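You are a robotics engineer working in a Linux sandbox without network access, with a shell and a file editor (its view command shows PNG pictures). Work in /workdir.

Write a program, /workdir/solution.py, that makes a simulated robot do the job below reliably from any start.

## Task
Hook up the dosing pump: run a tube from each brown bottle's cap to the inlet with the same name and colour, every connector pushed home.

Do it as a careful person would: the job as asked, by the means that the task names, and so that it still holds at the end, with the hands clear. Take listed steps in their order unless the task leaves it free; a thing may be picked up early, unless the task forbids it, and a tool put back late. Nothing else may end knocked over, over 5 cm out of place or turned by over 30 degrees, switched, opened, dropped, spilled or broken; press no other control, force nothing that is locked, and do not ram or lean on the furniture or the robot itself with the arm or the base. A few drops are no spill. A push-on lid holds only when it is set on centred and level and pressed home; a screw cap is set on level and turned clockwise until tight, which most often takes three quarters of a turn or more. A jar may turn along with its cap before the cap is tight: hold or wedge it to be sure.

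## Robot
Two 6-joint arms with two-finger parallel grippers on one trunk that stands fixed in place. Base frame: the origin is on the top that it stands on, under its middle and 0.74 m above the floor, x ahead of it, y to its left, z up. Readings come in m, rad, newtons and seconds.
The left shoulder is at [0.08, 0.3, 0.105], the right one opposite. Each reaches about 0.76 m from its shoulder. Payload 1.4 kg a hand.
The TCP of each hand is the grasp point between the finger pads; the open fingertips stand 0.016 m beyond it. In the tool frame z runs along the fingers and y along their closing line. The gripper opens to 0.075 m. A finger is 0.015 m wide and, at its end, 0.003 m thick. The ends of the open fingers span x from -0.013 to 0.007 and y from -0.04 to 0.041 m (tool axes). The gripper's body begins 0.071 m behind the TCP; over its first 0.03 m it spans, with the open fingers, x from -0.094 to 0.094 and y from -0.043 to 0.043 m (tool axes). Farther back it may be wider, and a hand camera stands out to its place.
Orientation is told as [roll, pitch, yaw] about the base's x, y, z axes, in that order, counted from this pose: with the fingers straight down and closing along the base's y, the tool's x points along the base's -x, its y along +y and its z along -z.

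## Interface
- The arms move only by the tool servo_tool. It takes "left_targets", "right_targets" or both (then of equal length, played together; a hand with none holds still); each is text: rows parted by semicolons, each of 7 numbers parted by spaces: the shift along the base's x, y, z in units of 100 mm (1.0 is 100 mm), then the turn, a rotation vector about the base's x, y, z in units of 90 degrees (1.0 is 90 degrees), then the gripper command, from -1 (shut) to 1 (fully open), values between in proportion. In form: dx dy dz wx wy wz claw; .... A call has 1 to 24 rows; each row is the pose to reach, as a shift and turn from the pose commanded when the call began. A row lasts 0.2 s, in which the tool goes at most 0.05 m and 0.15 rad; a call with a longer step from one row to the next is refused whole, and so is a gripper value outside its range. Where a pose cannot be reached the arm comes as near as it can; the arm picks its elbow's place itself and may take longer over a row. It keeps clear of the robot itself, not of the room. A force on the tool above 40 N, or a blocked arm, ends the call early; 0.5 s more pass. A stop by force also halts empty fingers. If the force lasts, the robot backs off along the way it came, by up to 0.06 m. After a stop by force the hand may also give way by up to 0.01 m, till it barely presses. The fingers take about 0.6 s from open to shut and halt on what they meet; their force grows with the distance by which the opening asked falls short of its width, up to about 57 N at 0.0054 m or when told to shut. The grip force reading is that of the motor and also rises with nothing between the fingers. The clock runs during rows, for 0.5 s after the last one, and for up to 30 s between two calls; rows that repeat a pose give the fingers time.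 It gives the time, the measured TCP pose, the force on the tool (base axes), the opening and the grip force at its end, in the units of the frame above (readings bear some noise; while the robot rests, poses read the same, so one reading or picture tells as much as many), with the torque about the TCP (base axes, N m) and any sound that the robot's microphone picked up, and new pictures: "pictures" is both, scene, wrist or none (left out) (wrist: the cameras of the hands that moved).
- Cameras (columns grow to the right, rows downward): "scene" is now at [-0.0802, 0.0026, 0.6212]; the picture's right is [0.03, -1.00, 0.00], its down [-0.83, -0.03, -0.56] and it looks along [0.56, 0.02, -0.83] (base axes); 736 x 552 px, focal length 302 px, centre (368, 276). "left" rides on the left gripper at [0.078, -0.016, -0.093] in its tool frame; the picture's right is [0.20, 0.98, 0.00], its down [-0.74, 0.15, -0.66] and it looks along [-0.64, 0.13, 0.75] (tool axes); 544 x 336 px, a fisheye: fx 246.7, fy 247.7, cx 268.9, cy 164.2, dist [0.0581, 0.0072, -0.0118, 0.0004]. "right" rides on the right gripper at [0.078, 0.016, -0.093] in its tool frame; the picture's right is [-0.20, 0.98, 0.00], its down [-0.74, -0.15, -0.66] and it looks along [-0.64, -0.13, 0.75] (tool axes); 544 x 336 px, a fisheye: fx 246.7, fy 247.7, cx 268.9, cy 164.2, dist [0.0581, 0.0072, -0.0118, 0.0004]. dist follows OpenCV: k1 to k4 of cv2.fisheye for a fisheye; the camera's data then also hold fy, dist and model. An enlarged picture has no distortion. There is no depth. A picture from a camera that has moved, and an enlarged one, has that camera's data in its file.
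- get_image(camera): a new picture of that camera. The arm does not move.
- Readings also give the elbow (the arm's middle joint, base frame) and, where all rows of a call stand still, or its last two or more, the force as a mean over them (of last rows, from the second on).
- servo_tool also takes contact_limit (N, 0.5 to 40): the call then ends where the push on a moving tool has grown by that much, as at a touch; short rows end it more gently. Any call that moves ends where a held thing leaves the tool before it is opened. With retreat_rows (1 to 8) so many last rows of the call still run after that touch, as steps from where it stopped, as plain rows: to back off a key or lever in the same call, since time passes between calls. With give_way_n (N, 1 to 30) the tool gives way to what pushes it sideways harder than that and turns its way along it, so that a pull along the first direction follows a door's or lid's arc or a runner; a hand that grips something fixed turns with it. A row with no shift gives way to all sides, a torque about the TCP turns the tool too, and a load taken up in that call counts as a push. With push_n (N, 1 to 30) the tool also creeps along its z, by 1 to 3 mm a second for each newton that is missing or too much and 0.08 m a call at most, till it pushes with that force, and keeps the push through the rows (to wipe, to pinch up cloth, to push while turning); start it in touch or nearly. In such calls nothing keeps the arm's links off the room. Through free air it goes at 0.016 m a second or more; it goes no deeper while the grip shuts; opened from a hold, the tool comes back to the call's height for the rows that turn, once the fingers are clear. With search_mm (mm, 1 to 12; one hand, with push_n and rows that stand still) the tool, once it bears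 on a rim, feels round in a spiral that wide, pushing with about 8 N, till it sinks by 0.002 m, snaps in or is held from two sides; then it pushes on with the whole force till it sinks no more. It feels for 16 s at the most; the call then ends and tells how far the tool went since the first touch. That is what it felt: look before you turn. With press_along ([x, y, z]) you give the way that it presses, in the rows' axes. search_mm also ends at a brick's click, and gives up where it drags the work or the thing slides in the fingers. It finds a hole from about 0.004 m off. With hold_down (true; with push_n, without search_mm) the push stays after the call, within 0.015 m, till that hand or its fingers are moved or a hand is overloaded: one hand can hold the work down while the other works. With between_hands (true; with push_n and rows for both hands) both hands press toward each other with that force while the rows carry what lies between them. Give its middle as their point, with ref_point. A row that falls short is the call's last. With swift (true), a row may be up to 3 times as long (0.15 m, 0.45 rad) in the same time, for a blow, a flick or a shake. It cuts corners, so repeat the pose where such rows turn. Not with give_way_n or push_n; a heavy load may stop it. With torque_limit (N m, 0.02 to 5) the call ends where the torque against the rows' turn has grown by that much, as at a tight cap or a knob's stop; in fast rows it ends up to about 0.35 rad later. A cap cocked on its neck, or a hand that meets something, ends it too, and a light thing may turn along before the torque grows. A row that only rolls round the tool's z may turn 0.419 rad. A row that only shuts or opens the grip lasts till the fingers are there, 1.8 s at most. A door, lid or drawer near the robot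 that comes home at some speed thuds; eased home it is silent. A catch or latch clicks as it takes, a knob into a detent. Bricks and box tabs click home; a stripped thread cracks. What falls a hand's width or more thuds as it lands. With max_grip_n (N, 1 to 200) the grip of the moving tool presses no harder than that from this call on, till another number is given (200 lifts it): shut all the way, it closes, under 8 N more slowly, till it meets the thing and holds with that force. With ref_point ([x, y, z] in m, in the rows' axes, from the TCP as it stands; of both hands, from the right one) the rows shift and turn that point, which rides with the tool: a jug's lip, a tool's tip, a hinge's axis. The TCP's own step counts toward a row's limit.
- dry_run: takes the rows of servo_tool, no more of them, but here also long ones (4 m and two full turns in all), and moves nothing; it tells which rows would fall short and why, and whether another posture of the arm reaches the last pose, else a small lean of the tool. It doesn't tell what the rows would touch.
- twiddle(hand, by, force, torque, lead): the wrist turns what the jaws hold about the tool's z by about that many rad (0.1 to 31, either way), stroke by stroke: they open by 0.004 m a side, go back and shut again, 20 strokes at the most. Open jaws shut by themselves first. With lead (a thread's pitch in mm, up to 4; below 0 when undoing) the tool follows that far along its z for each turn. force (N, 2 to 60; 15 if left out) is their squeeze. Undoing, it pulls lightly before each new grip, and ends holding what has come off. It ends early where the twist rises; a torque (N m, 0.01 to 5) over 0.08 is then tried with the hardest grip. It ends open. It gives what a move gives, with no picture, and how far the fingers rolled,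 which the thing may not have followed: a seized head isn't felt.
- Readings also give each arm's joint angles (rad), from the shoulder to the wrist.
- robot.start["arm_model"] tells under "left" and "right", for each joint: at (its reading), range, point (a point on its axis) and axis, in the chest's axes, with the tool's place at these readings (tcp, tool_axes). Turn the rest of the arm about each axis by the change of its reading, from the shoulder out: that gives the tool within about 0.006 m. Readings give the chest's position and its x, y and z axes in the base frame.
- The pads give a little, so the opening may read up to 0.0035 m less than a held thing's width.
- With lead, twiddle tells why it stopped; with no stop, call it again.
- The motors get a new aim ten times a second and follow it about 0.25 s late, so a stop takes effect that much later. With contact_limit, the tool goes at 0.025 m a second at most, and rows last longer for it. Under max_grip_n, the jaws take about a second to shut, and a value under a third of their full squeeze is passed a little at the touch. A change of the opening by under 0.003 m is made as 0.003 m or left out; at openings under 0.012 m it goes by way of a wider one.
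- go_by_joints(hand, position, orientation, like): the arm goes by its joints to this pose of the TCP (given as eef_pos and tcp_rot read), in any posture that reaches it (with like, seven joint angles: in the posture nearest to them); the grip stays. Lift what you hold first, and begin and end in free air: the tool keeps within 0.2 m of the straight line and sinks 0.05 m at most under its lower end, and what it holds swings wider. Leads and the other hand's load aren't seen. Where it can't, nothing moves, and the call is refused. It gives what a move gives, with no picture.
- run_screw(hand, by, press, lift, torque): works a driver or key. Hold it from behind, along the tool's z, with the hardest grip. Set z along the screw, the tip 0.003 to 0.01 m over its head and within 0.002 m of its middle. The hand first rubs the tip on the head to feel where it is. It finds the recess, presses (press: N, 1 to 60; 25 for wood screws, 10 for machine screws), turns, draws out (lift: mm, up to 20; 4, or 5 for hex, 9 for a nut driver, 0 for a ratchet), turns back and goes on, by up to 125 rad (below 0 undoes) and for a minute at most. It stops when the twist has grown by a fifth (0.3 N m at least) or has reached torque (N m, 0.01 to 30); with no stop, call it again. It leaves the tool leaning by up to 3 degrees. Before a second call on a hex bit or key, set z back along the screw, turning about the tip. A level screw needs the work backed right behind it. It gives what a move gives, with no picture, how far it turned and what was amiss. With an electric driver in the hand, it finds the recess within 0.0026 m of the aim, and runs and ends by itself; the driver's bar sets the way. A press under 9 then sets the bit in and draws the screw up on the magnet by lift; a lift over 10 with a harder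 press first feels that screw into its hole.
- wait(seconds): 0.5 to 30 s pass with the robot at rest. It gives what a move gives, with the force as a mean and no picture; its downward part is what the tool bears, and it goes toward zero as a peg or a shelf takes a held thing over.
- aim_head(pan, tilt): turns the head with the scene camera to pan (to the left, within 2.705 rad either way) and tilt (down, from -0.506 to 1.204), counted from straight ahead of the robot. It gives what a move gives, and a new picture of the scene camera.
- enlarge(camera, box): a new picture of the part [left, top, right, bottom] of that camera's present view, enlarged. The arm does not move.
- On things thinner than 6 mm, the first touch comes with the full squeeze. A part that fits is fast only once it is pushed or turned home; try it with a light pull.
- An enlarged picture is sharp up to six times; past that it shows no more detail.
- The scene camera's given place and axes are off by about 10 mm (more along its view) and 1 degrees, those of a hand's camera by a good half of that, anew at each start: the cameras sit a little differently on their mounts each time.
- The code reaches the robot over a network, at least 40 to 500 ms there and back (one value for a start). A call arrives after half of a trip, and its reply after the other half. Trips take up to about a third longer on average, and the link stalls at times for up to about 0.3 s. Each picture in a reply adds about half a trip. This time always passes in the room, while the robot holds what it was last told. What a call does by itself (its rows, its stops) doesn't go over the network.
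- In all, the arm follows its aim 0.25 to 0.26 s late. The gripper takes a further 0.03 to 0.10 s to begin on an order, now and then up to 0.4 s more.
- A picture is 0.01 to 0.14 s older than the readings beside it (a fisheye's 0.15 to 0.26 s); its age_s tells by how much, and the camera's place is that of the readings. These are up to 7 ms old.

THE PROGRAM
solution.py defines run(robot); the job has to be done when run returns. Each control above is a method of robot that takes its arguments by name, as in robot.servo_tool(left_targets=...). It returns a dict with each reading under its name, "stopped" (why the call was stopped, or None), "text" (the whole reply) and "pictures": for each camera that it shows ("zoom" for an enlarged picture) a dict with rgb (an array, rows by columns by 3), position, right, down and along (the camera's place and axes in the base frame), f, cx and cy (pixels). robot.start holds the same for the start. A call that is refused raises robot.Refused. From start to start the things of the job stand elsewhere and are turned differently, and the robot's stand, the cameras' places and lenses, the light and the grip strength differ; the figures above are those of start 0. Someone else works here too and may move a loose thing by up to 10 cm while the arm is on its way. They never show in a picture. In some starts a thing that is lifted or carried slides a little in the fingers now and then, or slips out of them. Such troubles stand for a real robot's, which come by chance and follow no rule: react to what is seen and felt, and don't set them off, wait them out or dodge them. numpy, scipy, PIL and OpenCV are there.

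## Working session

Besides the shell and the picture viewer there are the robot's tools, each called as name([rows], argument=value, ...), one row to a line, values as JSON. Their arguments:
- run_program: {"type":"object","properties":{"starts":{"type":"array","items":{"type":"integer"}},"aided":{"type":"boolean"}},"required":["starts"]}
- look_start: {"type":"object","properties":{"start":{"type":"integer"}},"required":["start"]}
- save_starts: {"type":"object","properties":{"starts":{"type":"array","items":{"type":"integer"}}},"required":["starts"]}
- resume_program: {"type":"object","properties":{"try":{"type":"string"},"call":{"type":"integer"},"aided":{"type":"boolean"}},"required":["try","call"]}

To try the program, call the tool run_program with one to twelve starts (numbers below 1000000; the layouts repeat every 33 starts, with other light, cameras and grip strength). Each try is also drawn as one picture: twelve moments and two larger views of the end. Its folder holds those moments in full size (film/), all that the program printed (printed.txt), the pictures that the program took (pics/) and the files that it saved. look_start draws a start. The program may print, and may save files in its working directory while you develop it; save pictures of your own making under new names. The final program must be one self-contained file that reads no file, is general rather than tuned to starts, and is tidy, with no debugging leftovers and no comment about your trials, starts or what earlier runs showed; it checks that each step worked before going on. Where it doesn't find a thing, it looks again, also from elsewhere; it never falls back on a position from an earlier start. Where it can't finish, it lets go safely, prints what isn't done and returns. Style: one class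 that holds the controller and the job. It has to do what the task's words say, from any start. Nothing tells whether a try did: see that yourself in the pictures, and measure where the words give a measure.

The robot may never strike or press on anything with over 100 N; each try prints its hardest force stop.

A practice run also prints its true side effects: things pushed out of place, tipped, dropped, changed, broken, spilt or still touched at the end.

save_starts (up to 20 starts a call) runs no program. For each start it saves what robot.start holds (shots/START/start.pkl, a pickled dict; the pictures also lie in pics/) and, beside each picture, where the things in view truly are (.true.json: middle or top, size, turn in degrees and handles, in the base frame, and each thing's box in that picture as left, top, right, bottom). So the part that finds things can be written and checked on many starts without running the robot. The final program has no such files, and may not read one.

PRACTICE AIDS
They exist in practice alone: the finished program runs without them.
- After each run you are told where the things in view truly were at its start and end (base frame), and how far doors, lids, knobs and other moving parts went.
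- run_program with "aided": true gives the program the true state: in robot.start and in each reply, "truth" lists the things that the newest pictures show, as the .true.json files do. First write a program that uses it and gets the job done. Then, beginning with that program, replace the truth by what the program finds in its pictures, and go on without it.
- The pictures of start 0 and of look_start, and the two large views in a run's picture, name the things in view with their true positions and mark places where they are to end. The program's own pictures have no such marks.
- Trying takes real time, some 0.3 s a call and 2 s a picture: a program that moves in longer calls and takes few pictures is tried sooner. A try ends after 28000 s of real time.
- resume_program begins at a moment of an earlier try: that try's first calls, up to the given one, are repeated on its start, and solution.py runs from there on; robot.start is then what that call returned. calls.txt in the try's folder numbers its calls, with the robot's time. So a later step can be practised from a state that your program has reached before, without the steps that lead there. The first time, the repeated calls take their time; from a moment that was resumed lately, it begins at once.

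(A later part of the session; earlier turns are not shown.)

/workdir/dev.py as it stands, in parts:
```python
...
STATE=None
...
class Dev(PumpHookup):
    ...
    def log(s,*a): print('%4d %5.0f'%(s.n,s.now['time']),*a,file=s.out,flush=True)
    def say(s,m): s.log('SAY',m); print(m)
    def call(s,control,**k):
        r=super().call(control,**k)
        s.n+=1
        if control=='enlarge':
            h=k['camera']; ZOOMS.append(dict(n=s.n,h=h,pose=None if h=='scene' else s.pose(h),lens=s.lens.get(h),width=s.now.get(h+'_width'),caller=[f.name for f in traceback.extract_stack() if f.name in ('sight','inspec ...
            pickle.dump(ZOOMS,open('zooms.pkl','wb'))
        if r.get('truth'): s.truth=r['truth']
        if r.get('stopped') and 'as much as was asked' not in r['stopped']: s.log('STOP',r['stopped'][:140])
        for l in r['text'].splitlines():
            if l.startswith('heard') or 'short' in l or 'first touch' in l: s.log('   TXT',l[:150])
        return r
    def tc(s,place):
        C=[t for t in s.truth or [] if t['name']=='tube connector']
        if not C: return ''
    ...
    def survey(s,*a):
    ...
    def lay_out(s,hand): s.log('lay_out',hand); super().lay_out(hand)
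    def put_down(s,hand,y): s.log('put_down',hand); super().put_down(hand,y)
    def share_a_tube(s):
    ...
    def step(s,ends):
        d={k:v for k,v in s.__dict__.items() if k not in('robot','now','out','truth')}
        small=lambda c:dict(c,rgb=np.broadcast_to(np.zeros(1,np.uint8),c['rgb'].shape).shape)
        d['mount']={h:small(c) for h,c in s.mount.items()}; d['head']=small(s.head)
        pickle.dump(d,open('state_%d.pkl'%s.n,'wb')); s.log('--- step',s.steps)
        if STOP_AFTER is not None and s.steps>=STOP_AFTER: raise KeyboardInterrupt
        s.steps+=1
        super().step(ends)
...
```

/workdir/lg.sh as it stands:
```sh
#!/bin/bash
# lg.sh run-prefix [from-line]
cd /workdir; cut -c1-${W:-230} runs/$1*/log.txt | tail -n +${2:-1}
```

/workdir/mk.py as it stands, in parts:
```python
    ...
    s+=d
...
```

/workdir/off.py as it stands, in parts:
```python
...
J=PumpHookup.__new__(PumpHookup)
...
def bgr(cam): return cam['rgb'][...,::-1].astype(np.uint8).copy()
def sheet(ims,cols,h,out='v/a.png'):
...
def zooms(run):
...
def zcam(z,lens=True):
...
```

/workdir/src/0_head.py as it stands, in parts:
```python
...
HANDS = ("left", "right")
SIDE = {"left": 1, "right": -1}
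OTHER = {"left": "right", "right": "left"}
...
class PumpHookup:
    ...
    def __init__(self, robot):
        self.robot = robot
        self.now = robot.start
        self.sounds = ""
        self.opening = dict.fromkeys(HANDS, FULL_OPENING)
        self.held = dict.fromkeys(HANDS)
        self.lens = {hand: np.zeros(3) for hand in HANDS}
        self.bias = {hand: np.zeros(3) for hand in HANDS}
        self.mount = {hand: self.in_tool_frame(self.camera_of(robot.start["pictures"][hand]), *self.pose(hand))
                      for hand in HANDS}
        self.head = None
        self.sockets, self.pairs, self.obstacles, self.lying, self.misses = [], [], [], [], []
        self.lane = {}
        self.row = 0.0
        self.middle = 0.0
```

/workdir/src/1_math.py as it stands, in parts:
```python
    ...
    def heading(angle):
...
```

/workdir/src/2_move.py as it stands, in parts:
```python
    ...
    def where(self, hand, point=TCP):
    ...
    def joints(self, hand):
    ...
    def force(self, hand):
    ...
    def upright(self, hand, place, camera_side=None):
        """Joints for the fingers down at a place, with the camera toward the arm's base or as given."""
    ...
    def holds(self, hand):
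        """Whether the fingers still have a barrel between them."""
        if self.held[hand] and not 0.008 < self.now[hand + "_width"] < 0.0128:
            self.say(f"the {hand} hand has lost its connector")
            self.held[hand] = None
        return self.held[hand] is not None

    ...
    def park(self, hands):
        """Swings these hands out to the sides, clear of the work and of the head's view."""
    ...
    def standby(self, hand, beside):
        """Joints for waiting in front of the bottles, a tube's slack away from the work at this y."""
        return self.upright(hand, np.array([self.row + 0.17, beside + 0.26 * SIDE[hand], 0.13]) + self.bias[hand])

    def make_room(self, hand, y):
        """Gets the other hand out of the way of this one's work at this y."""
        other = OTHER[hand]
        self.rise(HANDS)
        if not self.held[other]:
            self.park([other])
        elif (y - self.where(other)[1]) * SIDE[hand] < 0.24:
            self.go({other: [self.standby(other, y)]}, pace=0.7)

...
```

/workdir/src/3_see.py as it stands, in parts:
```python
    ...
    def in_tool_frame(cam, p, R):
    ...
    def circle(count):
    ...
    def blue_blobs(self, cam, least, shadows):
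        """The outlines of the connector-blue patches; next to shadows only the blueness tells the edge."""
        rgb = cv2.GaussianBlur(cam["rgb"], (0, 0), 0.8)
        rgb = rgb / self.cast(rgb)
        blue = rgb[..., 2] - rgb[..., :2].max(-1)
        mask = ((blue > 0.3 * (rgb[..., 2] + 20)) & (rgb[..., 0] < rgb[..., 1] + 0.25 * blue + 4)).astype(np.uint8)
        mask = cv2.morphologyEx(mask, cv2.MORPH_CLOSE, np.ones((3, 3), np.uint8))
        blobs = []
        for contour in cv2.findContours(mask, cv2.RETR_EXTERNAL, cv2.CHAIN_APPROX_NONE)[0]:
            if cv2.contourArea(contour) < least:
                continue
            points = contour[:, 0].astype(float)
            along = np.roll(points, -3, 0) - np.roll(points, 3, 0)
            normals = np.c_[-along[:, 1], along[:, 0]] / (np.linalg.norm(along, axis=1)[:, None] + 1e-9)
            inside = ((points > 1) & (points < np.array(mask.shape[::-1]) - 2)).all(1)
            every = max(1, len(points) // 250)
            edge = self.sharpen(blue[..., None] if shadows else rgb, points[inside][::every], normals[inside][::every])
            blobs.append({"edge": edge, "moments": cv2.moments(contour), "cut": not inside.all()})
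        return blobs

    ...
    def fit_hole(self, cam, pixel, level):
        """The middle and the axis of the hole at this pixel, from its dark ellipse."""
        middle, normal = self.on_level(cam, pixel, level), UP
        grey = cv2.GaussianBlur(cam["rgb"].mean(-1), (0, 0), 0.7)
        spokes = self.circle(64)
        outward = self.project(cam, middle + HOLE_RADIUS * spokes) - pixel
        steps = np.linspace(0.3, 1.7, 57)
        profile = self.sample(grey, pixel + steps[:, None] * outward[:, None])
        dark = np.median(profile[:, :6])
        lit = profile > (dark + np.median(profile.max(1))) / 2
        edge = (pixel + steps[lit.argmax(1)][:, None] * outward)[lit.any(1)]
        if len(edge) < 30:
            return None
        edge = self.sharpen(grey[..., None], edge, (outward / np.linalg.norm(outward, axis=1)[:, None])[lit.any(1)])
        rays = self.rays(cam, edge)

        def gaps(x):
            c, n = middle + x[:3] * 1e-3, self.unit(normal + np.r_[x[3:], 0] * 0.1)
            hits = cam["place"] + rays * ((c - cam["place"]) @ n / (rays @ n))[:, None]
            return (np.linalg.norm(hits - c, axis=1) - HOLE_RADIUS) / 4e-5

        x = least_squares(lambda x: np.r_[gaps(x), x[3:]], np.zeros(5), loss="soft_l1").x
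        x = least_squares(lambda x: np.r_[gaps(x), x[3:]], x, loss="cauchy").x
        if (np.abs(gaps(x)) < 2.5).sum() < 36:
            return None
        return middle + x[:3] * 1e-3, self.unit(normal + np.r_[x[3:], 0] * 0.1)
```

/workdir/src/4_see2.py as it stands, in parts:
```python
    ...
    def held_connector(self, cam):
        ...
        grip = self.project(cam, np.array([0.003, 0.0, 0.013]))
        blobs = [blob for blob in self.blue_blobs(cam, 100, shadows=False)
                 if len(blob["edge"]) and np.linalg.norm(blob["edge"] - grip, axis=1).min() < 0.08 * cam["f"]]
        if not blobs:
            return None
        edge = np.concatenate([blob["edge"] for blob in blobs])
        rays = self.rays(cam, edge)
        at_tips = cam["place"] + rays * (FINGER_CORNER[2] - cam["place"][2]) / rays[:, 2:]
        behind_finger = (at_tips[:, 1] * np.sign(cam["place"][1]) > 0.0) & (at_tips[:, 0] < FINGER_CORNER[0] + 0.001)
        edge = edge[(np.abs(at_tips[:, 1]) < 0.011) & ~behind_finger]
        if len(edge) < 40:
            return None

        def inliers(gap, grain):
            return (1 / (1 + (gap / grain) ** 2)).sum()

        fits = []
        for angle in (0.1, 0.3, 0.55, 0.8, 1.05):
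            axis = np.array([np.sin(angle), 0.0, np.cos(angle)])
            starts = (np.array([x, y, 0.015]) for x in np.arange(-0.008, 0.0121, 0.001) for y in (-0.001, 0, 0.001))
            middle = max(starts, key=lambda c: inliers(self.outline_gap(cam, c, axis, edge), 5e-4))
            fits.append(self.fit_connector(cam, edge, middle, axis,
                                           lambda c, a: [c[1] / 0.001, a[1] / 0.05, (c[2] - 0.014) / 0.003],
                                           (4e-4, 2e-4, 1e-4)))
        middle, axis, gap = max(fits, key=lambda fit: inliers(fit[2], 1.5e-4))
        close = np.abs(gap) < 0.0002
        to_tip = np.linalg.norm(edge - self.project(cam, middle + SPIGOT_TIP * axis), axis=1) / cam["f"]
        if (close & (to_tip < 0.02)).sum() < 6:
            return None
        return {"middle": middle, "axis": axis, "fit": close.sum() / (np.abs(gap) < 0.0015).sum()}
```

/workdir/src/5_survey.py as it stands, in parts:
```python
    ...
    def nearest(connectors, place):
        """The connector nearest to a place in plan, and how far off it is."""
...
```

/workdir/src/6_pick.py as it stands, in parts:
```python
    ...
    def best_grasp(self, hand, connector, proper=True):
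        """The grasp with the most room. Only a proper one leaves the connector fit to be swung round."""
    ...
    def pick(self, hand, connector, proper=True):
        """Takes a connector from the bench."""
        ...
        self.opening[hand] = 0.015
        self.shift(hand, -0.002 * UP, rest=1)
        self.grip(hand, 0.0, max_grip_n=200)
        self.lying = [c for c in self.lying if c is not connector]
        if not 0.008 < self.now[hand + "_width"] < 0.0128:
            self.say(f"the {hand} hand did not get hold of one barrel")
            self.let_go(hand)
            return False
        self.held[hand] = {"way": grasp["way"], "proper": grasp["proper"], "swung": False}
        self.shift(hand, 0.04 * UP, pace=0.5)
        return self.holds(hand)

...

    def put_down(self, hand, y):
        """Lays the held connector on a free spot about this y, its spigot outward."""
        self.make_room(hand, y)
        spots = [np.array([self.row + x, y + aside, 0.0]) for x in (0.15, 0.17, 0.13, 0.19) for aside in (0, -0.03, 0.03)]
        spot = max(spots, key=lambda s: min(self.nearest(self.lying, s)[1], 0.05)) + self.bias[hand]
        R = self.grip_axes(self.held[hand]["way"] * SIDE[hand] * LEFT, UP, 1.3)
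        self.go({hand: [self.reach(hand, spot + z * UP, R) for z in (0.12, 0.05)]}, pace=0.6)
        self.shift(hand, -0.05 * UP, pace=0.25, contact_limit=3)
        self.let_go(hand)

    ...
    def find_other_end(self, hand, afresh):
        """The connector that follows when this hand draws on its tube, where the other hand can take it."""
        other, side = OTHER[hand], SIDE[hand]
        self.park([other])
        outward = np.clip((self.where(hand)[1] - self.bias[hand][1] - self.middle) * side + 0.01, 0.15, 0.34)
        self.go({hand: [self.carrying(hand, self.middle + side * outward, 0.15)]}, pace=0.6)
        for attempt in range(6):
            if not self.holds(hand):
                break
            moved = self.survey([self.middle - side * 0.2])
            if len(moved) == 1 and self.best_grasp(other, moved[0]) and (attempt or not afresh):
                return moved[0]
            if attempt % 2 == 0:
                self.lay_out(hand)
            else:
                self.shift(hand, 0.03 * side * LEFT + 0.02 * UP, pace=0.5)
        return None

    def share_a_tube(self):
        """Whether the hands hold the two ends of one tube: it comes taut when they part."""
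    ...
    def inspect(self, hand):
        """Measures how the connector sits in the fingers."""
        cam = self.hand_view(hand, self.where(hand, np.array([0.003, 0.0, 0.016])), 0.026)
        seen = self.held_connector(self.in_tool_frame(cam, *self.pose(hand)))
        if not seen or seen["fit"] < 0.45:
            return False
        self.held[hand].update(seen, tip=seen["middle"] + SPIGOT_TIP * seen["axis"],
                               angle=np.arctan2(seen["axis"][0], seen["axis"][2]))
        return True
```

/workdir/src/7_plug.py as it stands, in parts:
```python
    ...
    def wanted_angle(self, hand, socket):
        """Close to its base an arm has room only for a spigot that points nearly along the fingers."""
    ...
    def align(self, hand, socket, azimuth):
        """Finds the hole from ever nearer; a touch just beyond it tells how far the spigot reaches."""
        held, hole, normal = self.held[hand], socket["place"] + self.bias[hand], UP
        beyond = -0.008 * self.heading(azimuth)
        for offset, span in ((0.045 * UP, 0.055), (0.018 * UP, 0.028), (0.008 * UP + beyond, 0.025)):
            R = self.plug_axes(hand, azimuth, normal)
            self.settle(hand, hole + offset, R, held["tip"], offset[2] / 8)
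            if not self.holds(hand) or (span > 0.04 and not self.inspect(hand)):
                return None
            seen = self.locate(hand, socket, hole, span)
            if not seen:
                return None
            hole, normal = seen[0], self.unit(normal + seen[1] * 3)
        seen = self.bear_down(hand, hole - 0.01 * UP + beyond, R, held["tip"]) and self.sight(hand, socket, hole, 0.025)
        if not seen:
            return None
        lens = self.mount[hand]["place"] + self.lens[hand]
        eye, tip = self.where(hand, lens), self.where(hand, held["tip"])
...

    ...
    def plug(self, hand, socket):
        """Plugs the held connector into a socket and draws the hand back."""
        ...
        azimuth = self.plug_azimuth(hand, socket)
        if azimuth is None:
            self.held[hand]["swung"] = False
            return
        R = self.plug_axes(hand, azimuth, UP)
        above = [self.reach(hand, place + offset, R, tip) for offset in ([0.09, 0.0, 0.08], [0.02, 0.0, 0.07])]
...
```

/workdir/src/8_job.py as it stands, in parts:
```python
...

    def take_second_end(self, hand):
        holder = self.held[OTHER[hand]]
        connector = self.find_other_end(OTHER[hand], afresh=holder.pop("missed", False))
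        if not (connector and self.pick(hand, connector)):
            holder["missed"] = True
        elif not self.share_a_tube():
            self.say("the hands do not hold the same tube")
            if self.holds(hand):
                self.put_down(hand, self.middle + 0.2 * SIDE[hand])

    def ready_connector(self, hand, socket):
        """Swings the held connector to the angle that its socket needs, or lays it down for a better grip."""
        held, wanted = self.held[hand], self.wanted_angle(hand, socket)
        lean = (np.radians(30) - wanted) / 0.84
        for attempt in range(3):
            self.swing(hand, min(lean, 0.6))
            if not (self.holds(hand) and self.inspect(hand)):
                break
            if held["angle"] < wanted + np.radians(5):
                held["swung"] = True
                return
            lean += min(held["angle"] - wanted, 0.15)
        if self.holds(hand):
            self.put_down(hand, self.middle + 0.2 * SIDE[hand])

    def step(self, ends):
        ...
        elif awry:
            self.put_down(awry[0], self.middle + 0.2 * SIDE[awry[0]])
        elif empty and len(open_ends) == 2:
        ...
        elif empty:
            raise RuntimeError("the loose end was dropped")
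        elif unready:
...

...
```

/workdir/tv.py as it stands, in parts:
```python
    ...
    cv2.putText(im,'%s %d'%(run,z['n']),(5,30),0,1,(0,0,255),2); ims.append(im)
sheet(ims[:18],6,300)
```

```bash
cd /workdir && cat > x2.py <<'EOF'

def load(robot):
    s=Dev.__new__(Dev); s.__dict__.update(pickle.loads(base64.b64decode(STATE))); s.robot=robot; s.now=robot.start
    for c in list(s.mount.values())+[s.head]: c['rgb']=np.zeros(c['rgb'],np.uint8)
    s.out=open('log.txt','w'); return s
EOF
cat x2.py > x3.py; cat >> x3.py <<'EOF'
def run(robot):
    s=load(robot); h='right'
    old=s.play
    def play(paths,**k):
        r=old(paths,**k)
        if h in paths: s.log('goal',paths[h][-1].round(3),'got',s.joints(h).round(3),'F',s.force(h),np.array(s.now[h+'_wrist_torque']))
        if s.n>659:
            s.log(s.now['text'][:1500]); s.call('get_image',camera='scene'); s.call('get_image',camera='left'); raise KeyboardInterrupt
        return r
    s.play=play
    try: s.plug(h,s.pairs[3][1])
    except KeyboardInterrupt: pass
EOF
python3 mk.py state=runs/045_start0/state_650.pkl extra=x3.py
```

```text
built 1258
```

resume_program(try="runs/045_start0", call=650, aided=true)

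```text
start 0: the program ran to its end; ended at 950 s after 12 calls; force stops 0; side effects: feed tube a is still touched; feed tube b is still touched; feed tube is still touched; feed tube is still touched; picture: runs/046_start0/film.png
truly, at the start (base frame, m): feed tube middle [0.398, 0.099, 0.003]; tube connector middle [0.41, -0.148, 0.006], turned 3.0 degrees; tube connector middle [0.387, 0.345, 0.006], turned -177.0 degrees; feed tube middle [0.255, -0.028, 0.004]; tube connector middle [0.269, -0.275, 0.006], turned 2.0 degrees; tube connector middle [0.227, 0.217, 0.006], turned -170.0 degrees; feed tube middle [0.317, 0.08, 0.003]; tube connector middle [0.321, -0.167, 0.006], turned 1.0 degrees; tube connector middle [0.312, 0.327, 0.006], turned -179.0 degrees; feed tube middle [0.251, 0.049, 0.003]; tube connector middle [0.232, -0.197, 0.006], turned -5.0 degrees; tube connector middle [0.271, 0.295, 0.006], turned 176.0 degrees; catch bottle middle [0.3, -0.383, 0.046], turned 90.0 degrees; catch bottle middle [0.3, -0.467, 0.046], turned 90.0 degrees; marine feed bottle middle [0.175, 0.295, 0.055], turned 90.0 degrees; black divider middle [0.395, 0.525, 0.03], turned 90.0 degrees
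truly, at the end (base frame, m): feed tube middle [0.327, 0.267, 0.174]; tube connector middle [0.193, 0.131, 0.132], turned -69.0 degrees; tube connector middle [0.315, 0.353, 0.123], turned -58.0 degrees; feed tube middle [0.198, -0.005, 0.146]; tube connector middle [0.175, -0.115, 0.113], turned -79.0 degrees; tube connector middle [0.177, -0.026, 0.087], turned -66.0 degrees; feed tube middle [0.24, -0.069, 0.154]; tube connector middle [0.175, -0.195, 0.113], turned -69.0 degrees; tube connector middle [0.178, 0.074, 0.086], turned -68.0 degrees; feed tube middle [0.171, 0.126, 0.193]; tube connector middle [0.178, 0.024, 0.086], turned -80.0 degrees; tube connector middle [0.175, 0.215, 0.113], turned -86.0 degrees; violet feed bottle middle [0.175, 0.215, 0.055], turned 90.0 degrees; dosing pump middle [0.184, 0.049, 0.039], turned 90.0 degrees; marine feed bottle middle [0.175, 0.295, 0.055], turned 90.0 degrees; yellow divider middle [0.305, 0.525, 0.03], turned 90.0 degrees
```

```bash
cd /workdir; W=250 ./lg.sh 046; ls runs/046*/pics | tail -4
```

```text
 651   940 goal [0.979 0.752 0.592 1.459 0.029 0.983] got [0.972 0.77  0.545 1.479 0.024 0.971] F [-2.  -3.2 -2.2] [0.01 0.01 0.06]
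 652   940 plug right inlet (169.1 132.9 78.0) az 180
 653   942 goal [ 1.288  0.559  0.88   1.465 -0.308  1.259] got [ 1.276  0.574  0.894  1.362 -0.313  1.263] F [4.6 6.6 1. ] [-0.11  0.11  0.17]
 654   944 goal [ 1.332  0.586  0.931  1.462 -0.311  1.306] got [ 1.323  0.571  0.95   1.377 -0.338  1.312] F [6.  8.1 1.3] [-0.12  0.15  0.21]
 655   945    TXT right hand out of reach, approached as far as the arm can: row 1 (row 1: joint 4 at its end (1 is at the shoulder); short by 0.01 m and 0.052 rad)
 655   945 goal [ 1.332  0.586  0.931  1.462 -0.311  1.306] got [ 1.323  0.571  0.95   1.377 -0.338  1.312] F [5.2 6.3 2. ] [-0.08  0.11  0.19]
 656   946    TXT right hand out of reach, approached as far as the arm can: row 1 (row 1: joint 4 at its end (1 is at the shoulder); short by 0.005 m and 0.035 rad)
 656   946 goal [ 1.332  0.586  0.931  1.462 -0.311  1.306] got [ 1.326  0.565  0.969  1.374 -0.339  1.31 ] F [5.9 8.2 0.8] [-0.15  0.09  0.19]
 657   947    TXT right hand out of reach, approached as far as the arm can: row 1 (row 1: joint 4 at its end (1 is at the shoulder); short by 0.003 m and 0.017 rad)
 657   947 goal [ 1.332  0.586  0.931  1.462 -0.311  1.306] got [ 1.326  0.559  0.985  1.368 -0.337  1.311] F [6.2 7.9 1.4] [-0.12  0.14  0.23]
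 658   948    TXT right hand out of reach, approached as far as the arm can: row 1 (row 1: joint 4 at its end (1 is at the shoulder); short by 0.004 m and 0.035 rad)
 658   948 goal [ 1.332  0.586  0.931  1.462 -0.311  1.306] got [ 1.326  0.55   1.003  1.356 -0.335  1.308] F [6.4 8.1 1.6] [-0.17  0.09  0.2 ]
 659   948    TXT right hand out of reach, approached as far as the arm can: row 1 (row 1: joint 4 at its end (1 is at the shoulder); short by 0.004 m and 0.035 rad)
 659   948 goal [ 1.332  0.586  0.931  1.462 -0.311  1.306] got [ 1.326  0.54   1.022  1.345 -0.335  1.307] F [7.2 4.3 0. ] [-0.16  0.11  0.22]
 660   949    TXT right hand out of reach, approached as far as the arm can: row 1 (row 1: joint 4 at its end (1 is at the shoulder); short by 0.005 m and 0.035 rad)
 660   949 goal [ 1.332  0.586  0.931  1.462 -0.311  1.306] got [ 1.328  0.539  1.023  1.345 -0.338  1.309] F [7.5 7.9 1.3] [-0.16  0.08  0.21]
 660   949 time: 949.2
left_eef_pos: [0.3127, 0.3579, 0.139]
left_tcp_rot: [-0.033, 0.131, 0.19]
left_wrist_force: [-6.7, -6.9, 0.7]
left_wrist_torque: [0.39, -0.24, -0.79]
left_width: 0.0104
left_finger_force: 57.2
left_joint angles: [-0.236, 0.239, 0.0, 1.534, 1.501, 1.545, -0.044]
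left_elbow: [0.1399, 0.319, 0.362]
right_eef_pos: [0.182, 0.1292, 0.153]
right_tcp_rot: [0.153, -0.381, -0.051]
right_wrist_force: [7.5, 7.9, 1.3]
right_wrist_torque: [-0.16, 0.08, 0.21]
right_width: 0.0104
right_finger_force: 56.9
right_joint angles: [1.326, 0.539, 0.0, 1.023, 1.346, 1.908, 1.309]
right_elbow: [0.097, -0.1488, 0.3319]
right hand out of reach, approached as far as the arm can: row 1 (row 1: joint 4 at its end (1 is at the shoulder); short by 0.005 m and 0.035 rad)
right joints allow a turn about the tool's z of: [0.698, 0.0]
chest position: [0.0, -0.0001, 0.1049]
chest axes: [[1.0, 0.0, 0.0], [0.0, 1.0, 0.0], [0.0, 0.0, 1.0]]
head pan, tilt: [-0.002, 1.0]
717_scene.json
717_scene.png
718_left.json
718_left.png
```

```bash
cd /workdir && python3 - <<'EOF'
import cv2,glob,numpy as np
a=cv2.imread('runs/046_start0/pics/717_scene.png'); b=cv2.imread('runs/046_start0/pics/718_left.png')
a=cv2.resize(a[80:400,130:560],None,fx=2.4,fy=2.4,interpolation=cv2.INTER_CUBIC)
f=sorted(glob.glob('runs/046_start0/film/*'))[-1]; c=cv2.imread(f); print(c.shape)
b=cv2.resize(b,None,fx=1.3,fy=1.3)
H=max(a.shape[0],b.shape[0]); cv2.imwrite('v/a.png',np.hstack([np.pad(x,((0,H-x.shape[0]),(0,0),(0,0))) for x in (a,b)]))
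EOF
```

```text
(400, 640, 3)
```

View /workdir/v/a.png

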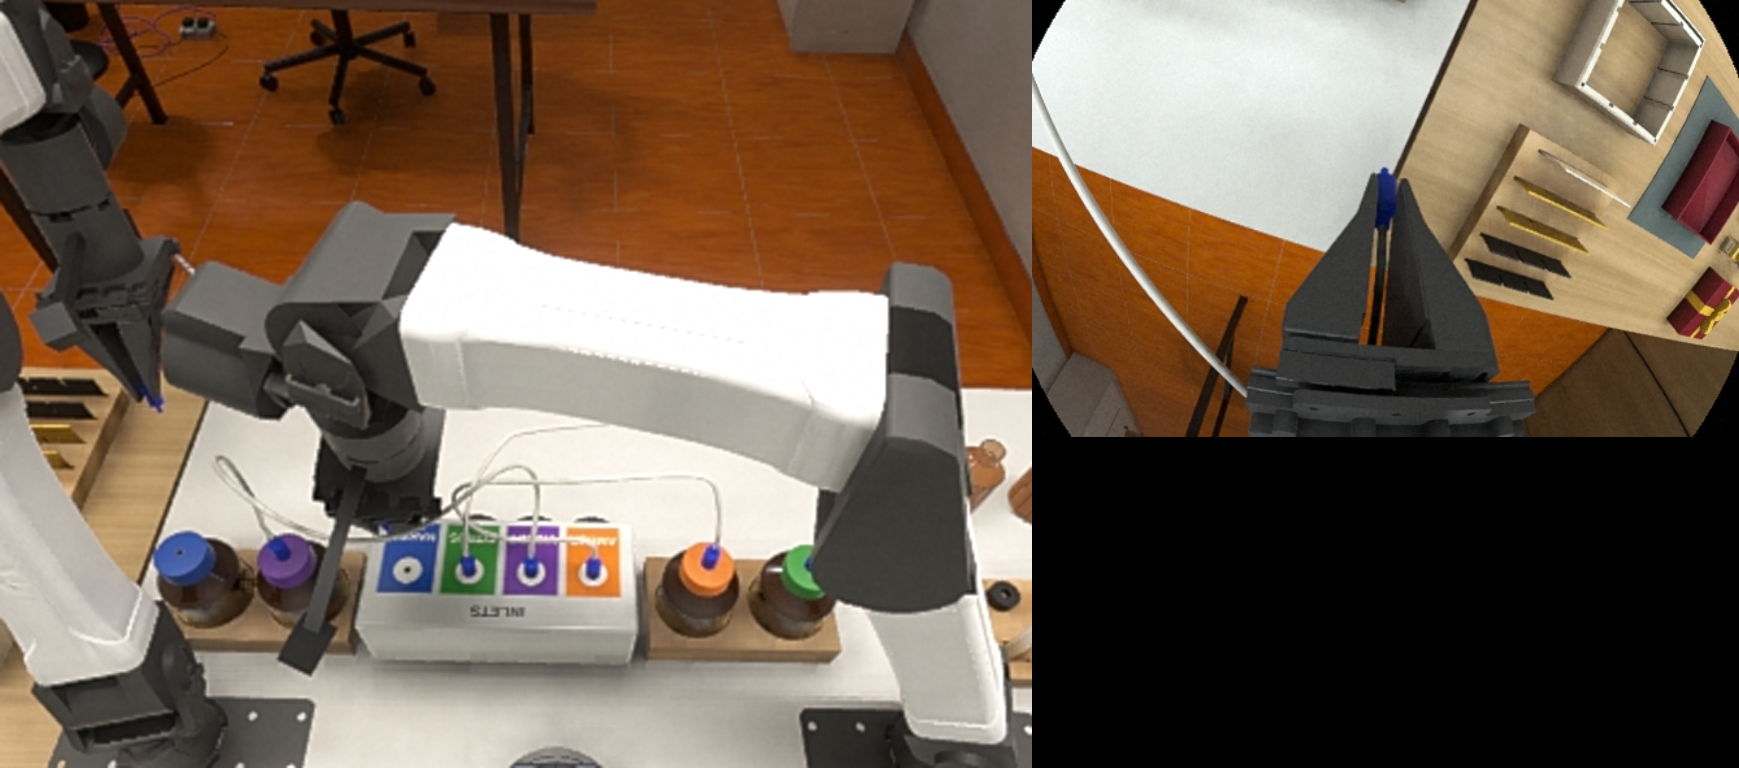

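```bash
cd /workdir && cat > tw.py <<'EOF'
from off import *
import sys
ims=[]
for run,ns in (('045',(97,110,270,409,424,441,620,635,650,662,831,864)),):
  for z in zooms(run):
    if z['n'] not in ns: continue
    cam=J.in_tool_frame(zcam(z),*z['pose']); im=bgr(cam); im=(255*(im/255.)**0.6).astype(np.uint8)
    for b in J.blue_blobs(cam,100,False):
        for p in b['edge']: cv2.circle(im,tuple((p*16).round().astype(int)),24,(0,255,0),-1,cv2.LINE_AA,4)
    h,w=im.shape[:2]; im=im[h//5:,w//4:3*w//4].copy()
    cv2.putText(im,'%d'%(z['n']),(5,30),0,1,(0,0,255),2); ims.append(im)
print(h,w)
sheet(ims,6,480)
EOF
python3 tw.py
```

```text
544 544
```

View /workdir/v/a.png

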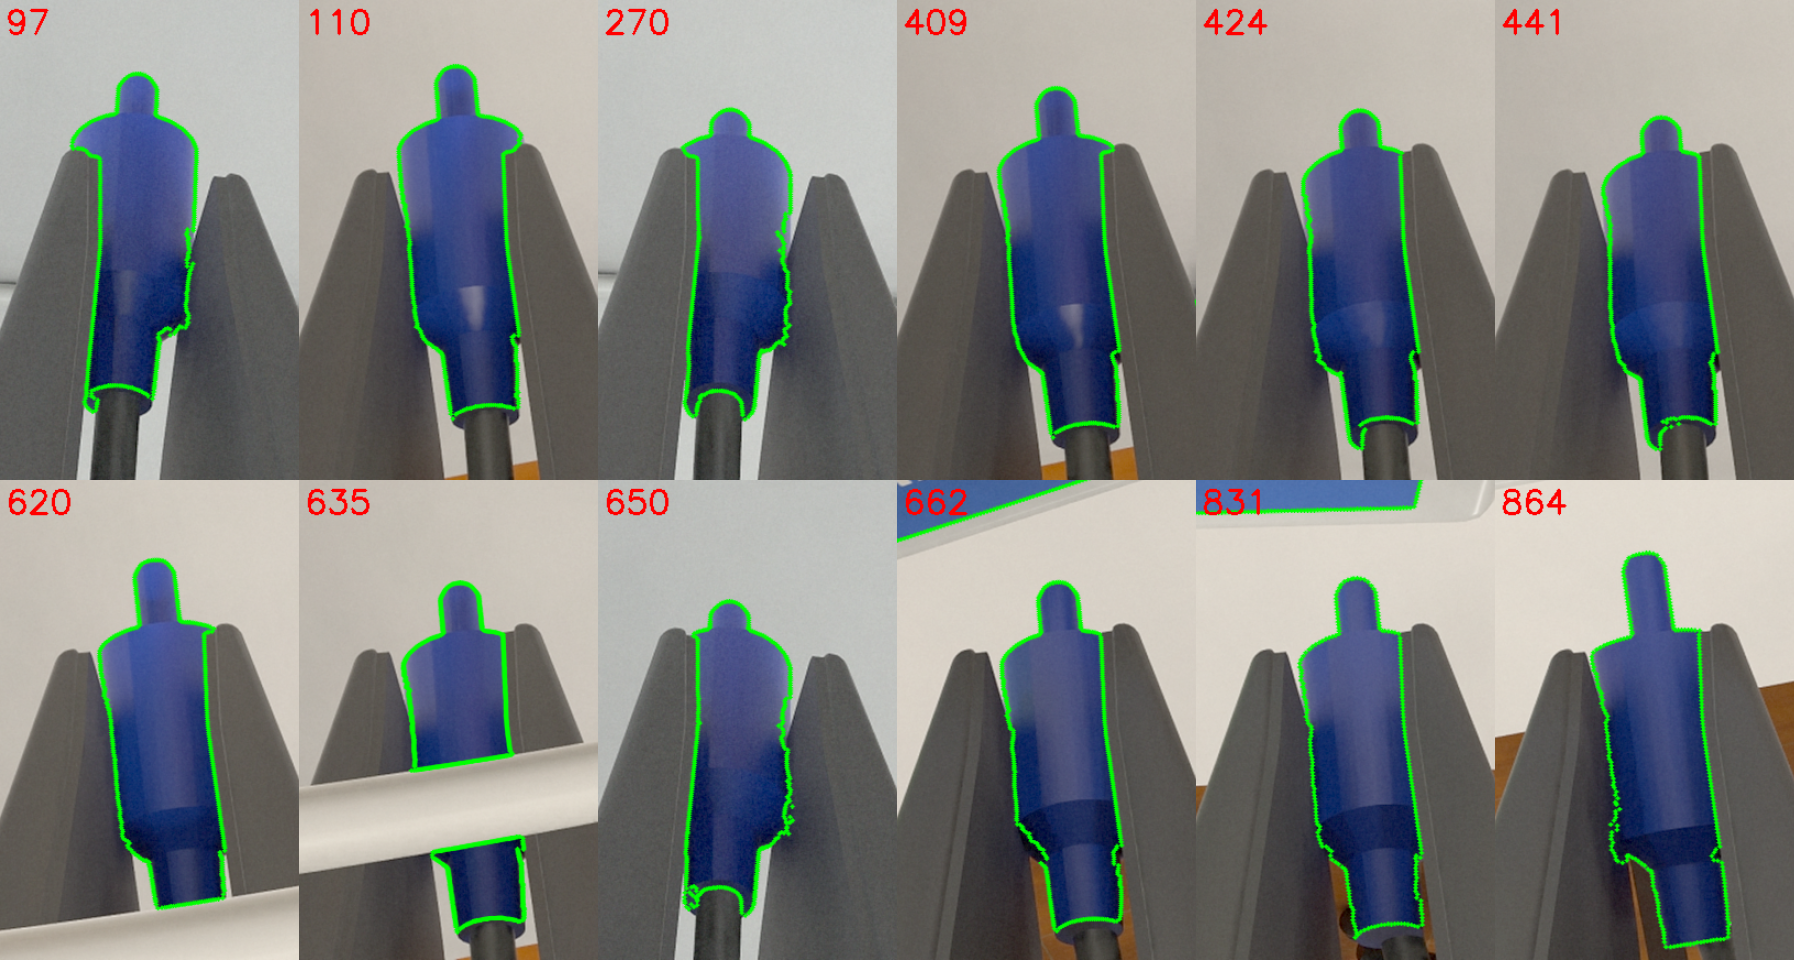

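```bash
cd /workdir && python3 - <<'EOF'
def sub(f,a,b):
    s=open(f).read(); assert a in s,(f,a); open(f,'w').write(s.replace(a,b))
sub('src/4_see2.py','edge = edge[(np.abs(at_tips[:, 1]) < 0.011) & ~behind_finger]','edge = edge[(np.abs(at_tips[:, 1]) < 0.011) & (at_tips[:, 0] > -0.003) & ~behind_finger]')
sub('src/4_see2.py','[c[1] / 0.001, a[1] / 0.05, (c[2] - 0.014) / 0.003]','[c[1] / 0.002, a[1] / 0.02, (c[2] - 0.0145) / 0.001]')
sub('src/4_see2.py','if len(edge) < 40:','if len(edge) < 30:')
sub('src/4_see2.py','for angle in (0.1, 0.3, 0.55, 0.8, 1.05):','for angle in (0.0, 0.2, 0.4, 0.7, 1.0):')
sub('src/4_see2.py','np.array([x, y, 0.015]) for x in np.arange(-0.008, 0.0121, 0.001)','np.array([x, y, 0.0145]) for x in np.arange(-0.009, 0.009, 0.0007)')
sub('src/3_see.py','every = max(1, len(points) // 250)','every = max(1, len(points) // 400)')
EOF
sed -i 's/sheet(ims\[:18\],6,300)/sheet([i[60:400,130:410] if sys.argv[1]=="inspect" else i for i in ims[:24]],8 if sys.argv[1]=="inspect" else 6,280)/; s/(5,30),0,1,/(135,90),0,1,/' tv.py; python3 tv.py inspect 045 044
```

```text
045 97 [-1.3 -1.6 16.3] 15.7 0.3 0.9 0.5
045 110 [-2.6  0.4 16. ] 21.2 -0.7 0.88 0.6
045 115 [-1.4 -1.4 16. ] 15.7 0.4 0.88 0.5
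045 151 [-2.3  0.1 15.5] 21.3 -0.7 0.87 0.5
045 252 [-2.2  0.3 16.6] 19.4 -0.9 0.84 0.6
045 270 [-2.8 -1.7 15.4] 7.0 0.6 0.78 0.6
045 275 [-1.6 -0.  15.9] 19.6 -0.9 0.91 0.5
045 314 [-2.7 -1.4 15.2] 7.1 0.4 0.8 0.6
045 394 [-1.1 -1.4 15.1] 14.5 0.4 0.84 0.5
045 409 [-4.1  0.2 15.4] 18.8 -2.1 0.92 0.5
045 424 [-4.6  0.8 15.4] 11.7 -2.9 0.89 0.6
045 441 [-5.1  0.4 15.1] 9.8 -3.0 0.87 0.5
045 485 [-3.7  0.4 15.7] 16.8 -1.9 0.89 0.5
045 490 [-0.3 -1.4 14.7] 14.8 0.2 0.88 0.5
045 530 [-3.3 -0.  15.1] 17.3 -0.7 0.86 0.6
045 620 [-4.4  0.  15.3] 28.5 -0.6 0.9 0.6
045 635 [-5.3  0.5 15.4] 18.6 -2.5 0.89 0.5
045 650 [-3.7 -1.3 14.6] 6.9 0.4 0.76 0.6
045 662 [-4.8  0.3 14.7] 19.2 -1.6 0.94 0.6
045 831 [-5.4  0.3 14.8] 21.6 -1.8 0.94 0.5
045 864 [-4.9  0.1 15.1] 38.7 -1.8 0.87 0.6
045 883 [-4.8  0.6 14.8] 55.9 -3.4 0.91 0.6
044 156 [-1.4 -1.6 15.3] 17.0 0.5 0.84 0.6
044 222 [-0.7  0.7 15.6] 15.3 -1.4 0.85 0.7
```

View /workdir/v/a.png

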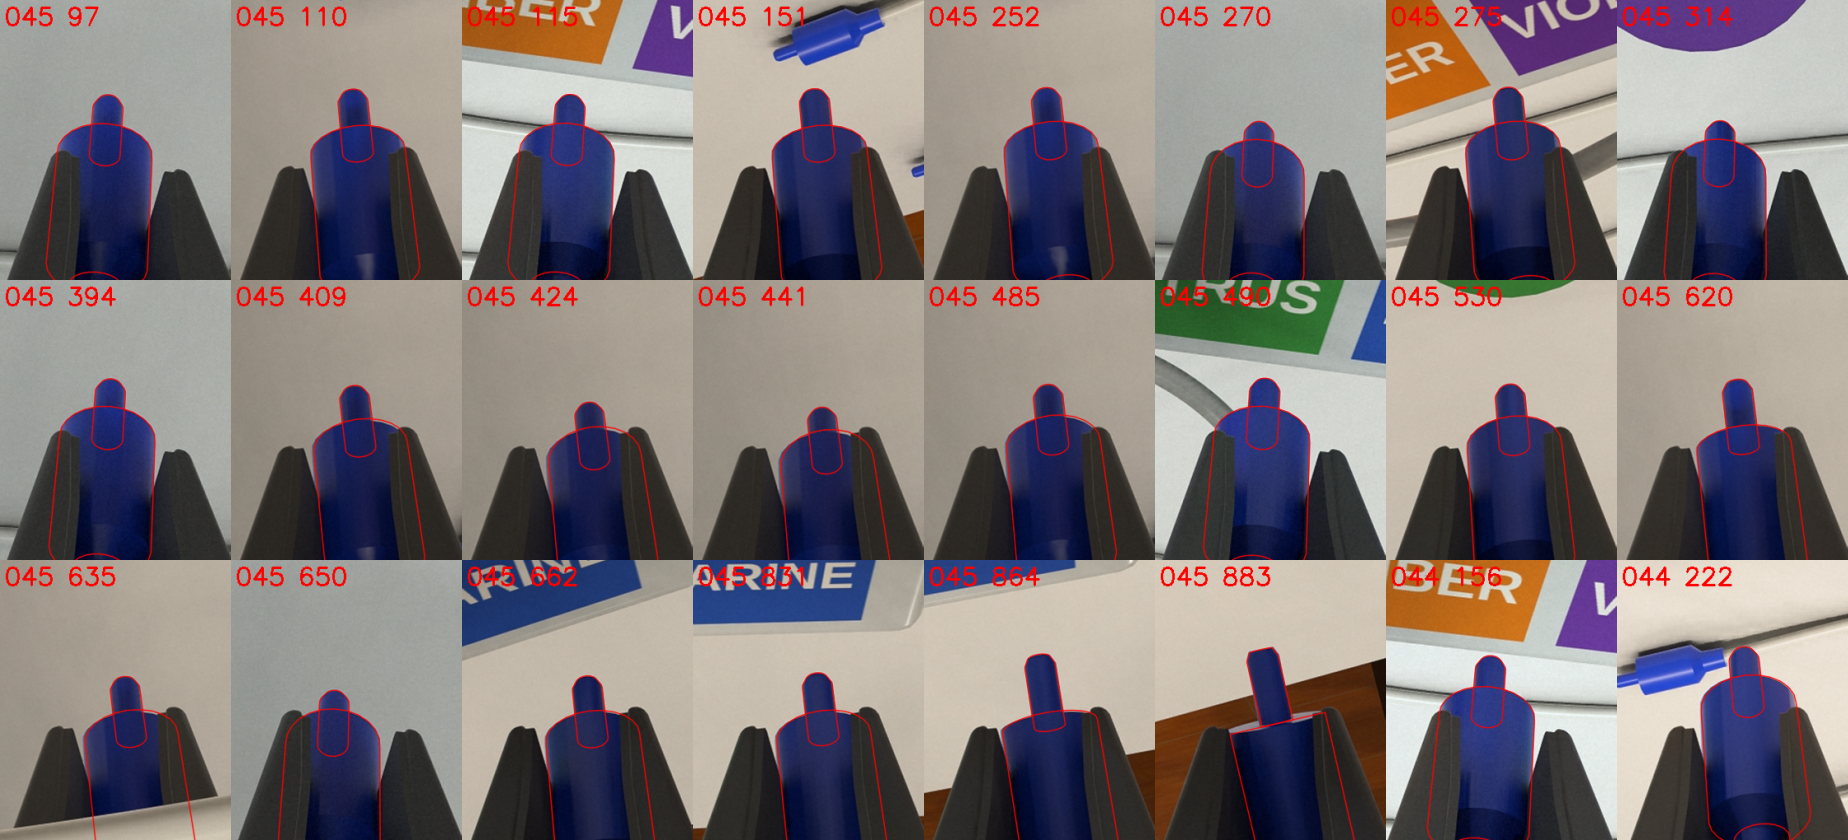

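```bash
cd /workdir && python3 - <<'EOF'
def sub(f,a,b):
    s=open(f).read(); assert a in s,(f,a); open(f,'w').write(s.replace(a,b))
sub('src/4_see2.py','np.sign(cam["place"][1]) > 0.0)','np.sign(cam["place"][1]) > 0.0025)')
sub('src/6_pick.py','seen["fit"] < 0.45:','seen["fit"] < 0.55:')
sub('src/2_move.py','''        """Joints for waiting in front of the bottles, a tube's slack away from the work at this y."""
        return self.upright(hand, np.array([self.row + 0.17, beside + 0.26 * SIDE[hand], 0.13]) + self.bias[hand])
''','''        """Joints for waiting near the work at this y, with the side where the tube leaves the fingers toward it."""
        place = np.array([self.row + 0.19, beside + 0.235 * SIDE[hand], 0.12]) + self.bias[hand]
        return self.upright(hand, place, self.heading(1.6 * SIDE[hand]))
''')
sub('src/2_move.py','* SIDE[hand] < 0.24:','* SIDE[hand] < 0.22:')
sub('src/7_plug.py','''        if azimuth is None:
            self.held[hand]["swung"] = False
            return
''','''        if azimuth is None:
            self.held[hand]["proper"] = False
            return
''')
sub('src/7_plug.py','''            if not self.holds(hand) or (span > 0.04 and not self.inspect(hand)):
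                return None
''','''            if not self.holds(hand):
                return None
            if span > 0.04 and self.inspect(hand) and held["angle"] > self.wanted_angle(hand, socket) + 0.14:
                held["swung"] = False
                return None
''')
s=open('src/8_job.py').read()
a=s.index('    def take_second_end'); b=s.index('    def ready_connector')
s=s[:a]+'''    def take_second_end(self, hand):
        """Takes the other end of the tube that the other hand holds; after two misses it starts afresh."""
        other, holder = OTHER[hand], self.held[OTHER[hand]]
        connector = self.find_other_end(other, afresh=holder["misses"] > 0)
        if connector and self.pick(hand, connector):
            if self.share_a_tube():
                self.spare = list(self.lying)
                return
            self.say("the hands do not hold the same tube")
            self.put_down(hand)
        holder["misses"] += 1 if connector else 2
        if holder["misses"] > 2:
            self.put_down(other)

    def take_loose_end(self, hand):
        """Takes up again the end that has left this hand while the other end is plugged in."""
        self.park(HANDS)
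        self.survey()
        loose = [c for c in self.lying if self.nearest(self.spare, c["middle"])[1] > 0.01]
        connector = self.nearest(loose, self.last_held[hand])[0]
        if not (connector and self.best_grasp(hand, connector, False)):
            raise RuntimeError("a tube's loose end is out of reach")
        self.pick(hand, connector, False)

'''+s[b:]
s=s.replace('''        if self.holds(hand):
            self.put_down(hand, self.middle + 0.2 * SIDE[hand])

    def step''','''        self.put_down(hand)

    def step''')
s=s.replace('self.put_down(awry[0], self.middle + 0.2 * SIDE[awry[0]])','self.put_down(awry[0])')
s=s.replace('raise RuntimeError("the loose end was dropped")','self.take_loose_end(empty[0])')
s=s.replace('''            if self.holds(hand):
                self.put_down(hand, self.middle + 0.2 * SIDE[hand])
        self.park''','''            self.put_down(hand)
        self.park''')
open('src/8_job.py','w').write(s)
sub('src/6_pick.py','''    def put_down(self, hand, y):
        """Lays the held connector on a free spot about this y, its spigot outward."""
        self.make_room(hand, y)
''','''    def put_down(self, hand):
        """Lays a held connector on a free spot of this hand's side, its spigot outward."""
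        if not self.holds(hand):
            return
        y = self.middle + 0.2 * SIDE[hand]
        self.make_room(hand, y)
''')
sub('src/6_pick.py','"swung": False}','"swung": False, "misses": 0}')
sub('src/2_move.py','''        if self.held[hand] and not 0.008''','''        if self.held[hand]:
            self.last_held[hand] = self.where(hand)
        if self.held[hand] and not 0.008''')
sub('src/0_head.py','''        self.sockets, self.pairs, self.obstacles, self.lying, self.misses = [], [], [], [], []
        self.lane = {}
''','''        self.sockets, self.pairs, self.obstacles = [], [], []
        self.lying, self.spare, self.misses = [], [], []
        self.lane, self.last_held = {}, {}
''')
sub('dev.py',"def put_down(s,hand,y): s.log('put_down',hand); super().put_down(hand,y)","def put_down(s,hand):\n        if s.held[hand]: s.log('put_down',hand)\n        super().put_down(hand)")
sub('dev.py',"""        pickle.dump(d,open('state_%d.pkl'%s.n,'wb')); s.log('--- step',s.steps)""","""        pickle.dump(d,open('state_%d.pkl'%s.n,'wb')); s.log('--- step',s.steps)
        if s.now['time']>1700: raise KeyboardInterrupt""")
sub('dev.py',"""        for l in r['text'].splitlines():
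            if l.startswith('heard') or 'short' in l or 'first touch' in l: s.log('   TXT',l[:150])""","""        for l in r['text'].splitlines():
            if l.startswith('heard') or 'short' in l or 'first touch' in l: s.log('   TXT',l.replace('hand out of reach, approached as far as the arm can','').replace('(1 is at the shoulder)','')[:150])
        if control=='servo_tool':
            f=[np.linalg.norm(s.force(h)) for h in HANDS]; w=[x.name for x in traceback.extract_stack()]
            if max(f)>6 and not {'press','swing'}&set(w): s.log('   FORCE',s.force('left'),s.force('right'),[x for x in w if x not in('call','play','go','run','step','hook_up','<module>','shift') and x[0]!='_' and 'run_' not in x][-3:])""")
EOF
cat > sm.py <<'EOF'
# sm.py run: short summary of each start of a batch
import sys,glob,re
for d in sorted(glob.glob('/workdir/runs/'+sys.argv[1]+'*')):
    try: L=open(d+'/log.txt').read().splitlines()
    except Exception: print(d,'no log'); continue
    out=[]; 
    for l in L:
        m=re.match(r'\s*(\d+)\s+(\d+) (.*)',l)
        if not m: out.append(l[:150]); continue
        n,t,x=m.groups(); x=x.strip(); w=x.split()
        if x.startswith('pick'): out.append('P%s%s'%(w[1][0],'' if 'True' in x else '~'))
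        elif x.startswith('-> False'): out.append('MISS@'+n)
        elif x.startswith('lay_out'): out.append('lay')
        elif x.startswith('share False'): out.append('NOSHARE@'+n)
        elif x.startswith('swing'): out.append('S'+w[1][0])
        elif x.startswith('inspect'): out.append(re.search(r"', (-?[\d.]+)",x).group(1).split('.')[0]+'°' if 'True' in x else 'INSPECT?@'+n)
        elif x.startswith('plug'): out.append('[%s %s az%s'%(w[1][0],w[2],w[-1]))
        elif x.startswith('on hole'): out.append('push')
        elif x.startswith('insert'): out.append('OK]'+n if 'True' in x else 'FAIL]@'+n)
        elif x.startswith('sight') and x.endswith('None'): out.append('BLIND@'+n)
        elif x.startswith('SAY'): out.append('"%s"@%s'%(x[4:],n))
        elif x.startswith('put_down'): out.append('PUT%s@%s'%(w[1][0],n))
        elif x.startswith('STOP'): out.append('STOP(%s)@%s'%(x.split(': ')[1][:18],n))
        elif x.startswith('FORCE') or (x.startswith('TXT') and 'snap' not in x and 'would fall' not in x):
            k='F' if x[0]=='F' else ('heard:'+w[2] if 'heard' in x else 'short')
            if out and out[-1].startswith(k+'@'): out[-1]=out[-1].split('x')[0]+'x%d'%(int((out[-1].split('x')+['1'])[1])+1)
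            else: out.append(k+'@'+n)
    print(d.split('/')[-1],'t=%s'%t,' '.join(out)[:int(sys.argv[2]) if len(sys.argv)>2 else 1500]); print()
EOF
python3 mk.py
```

```text
built 1269
```

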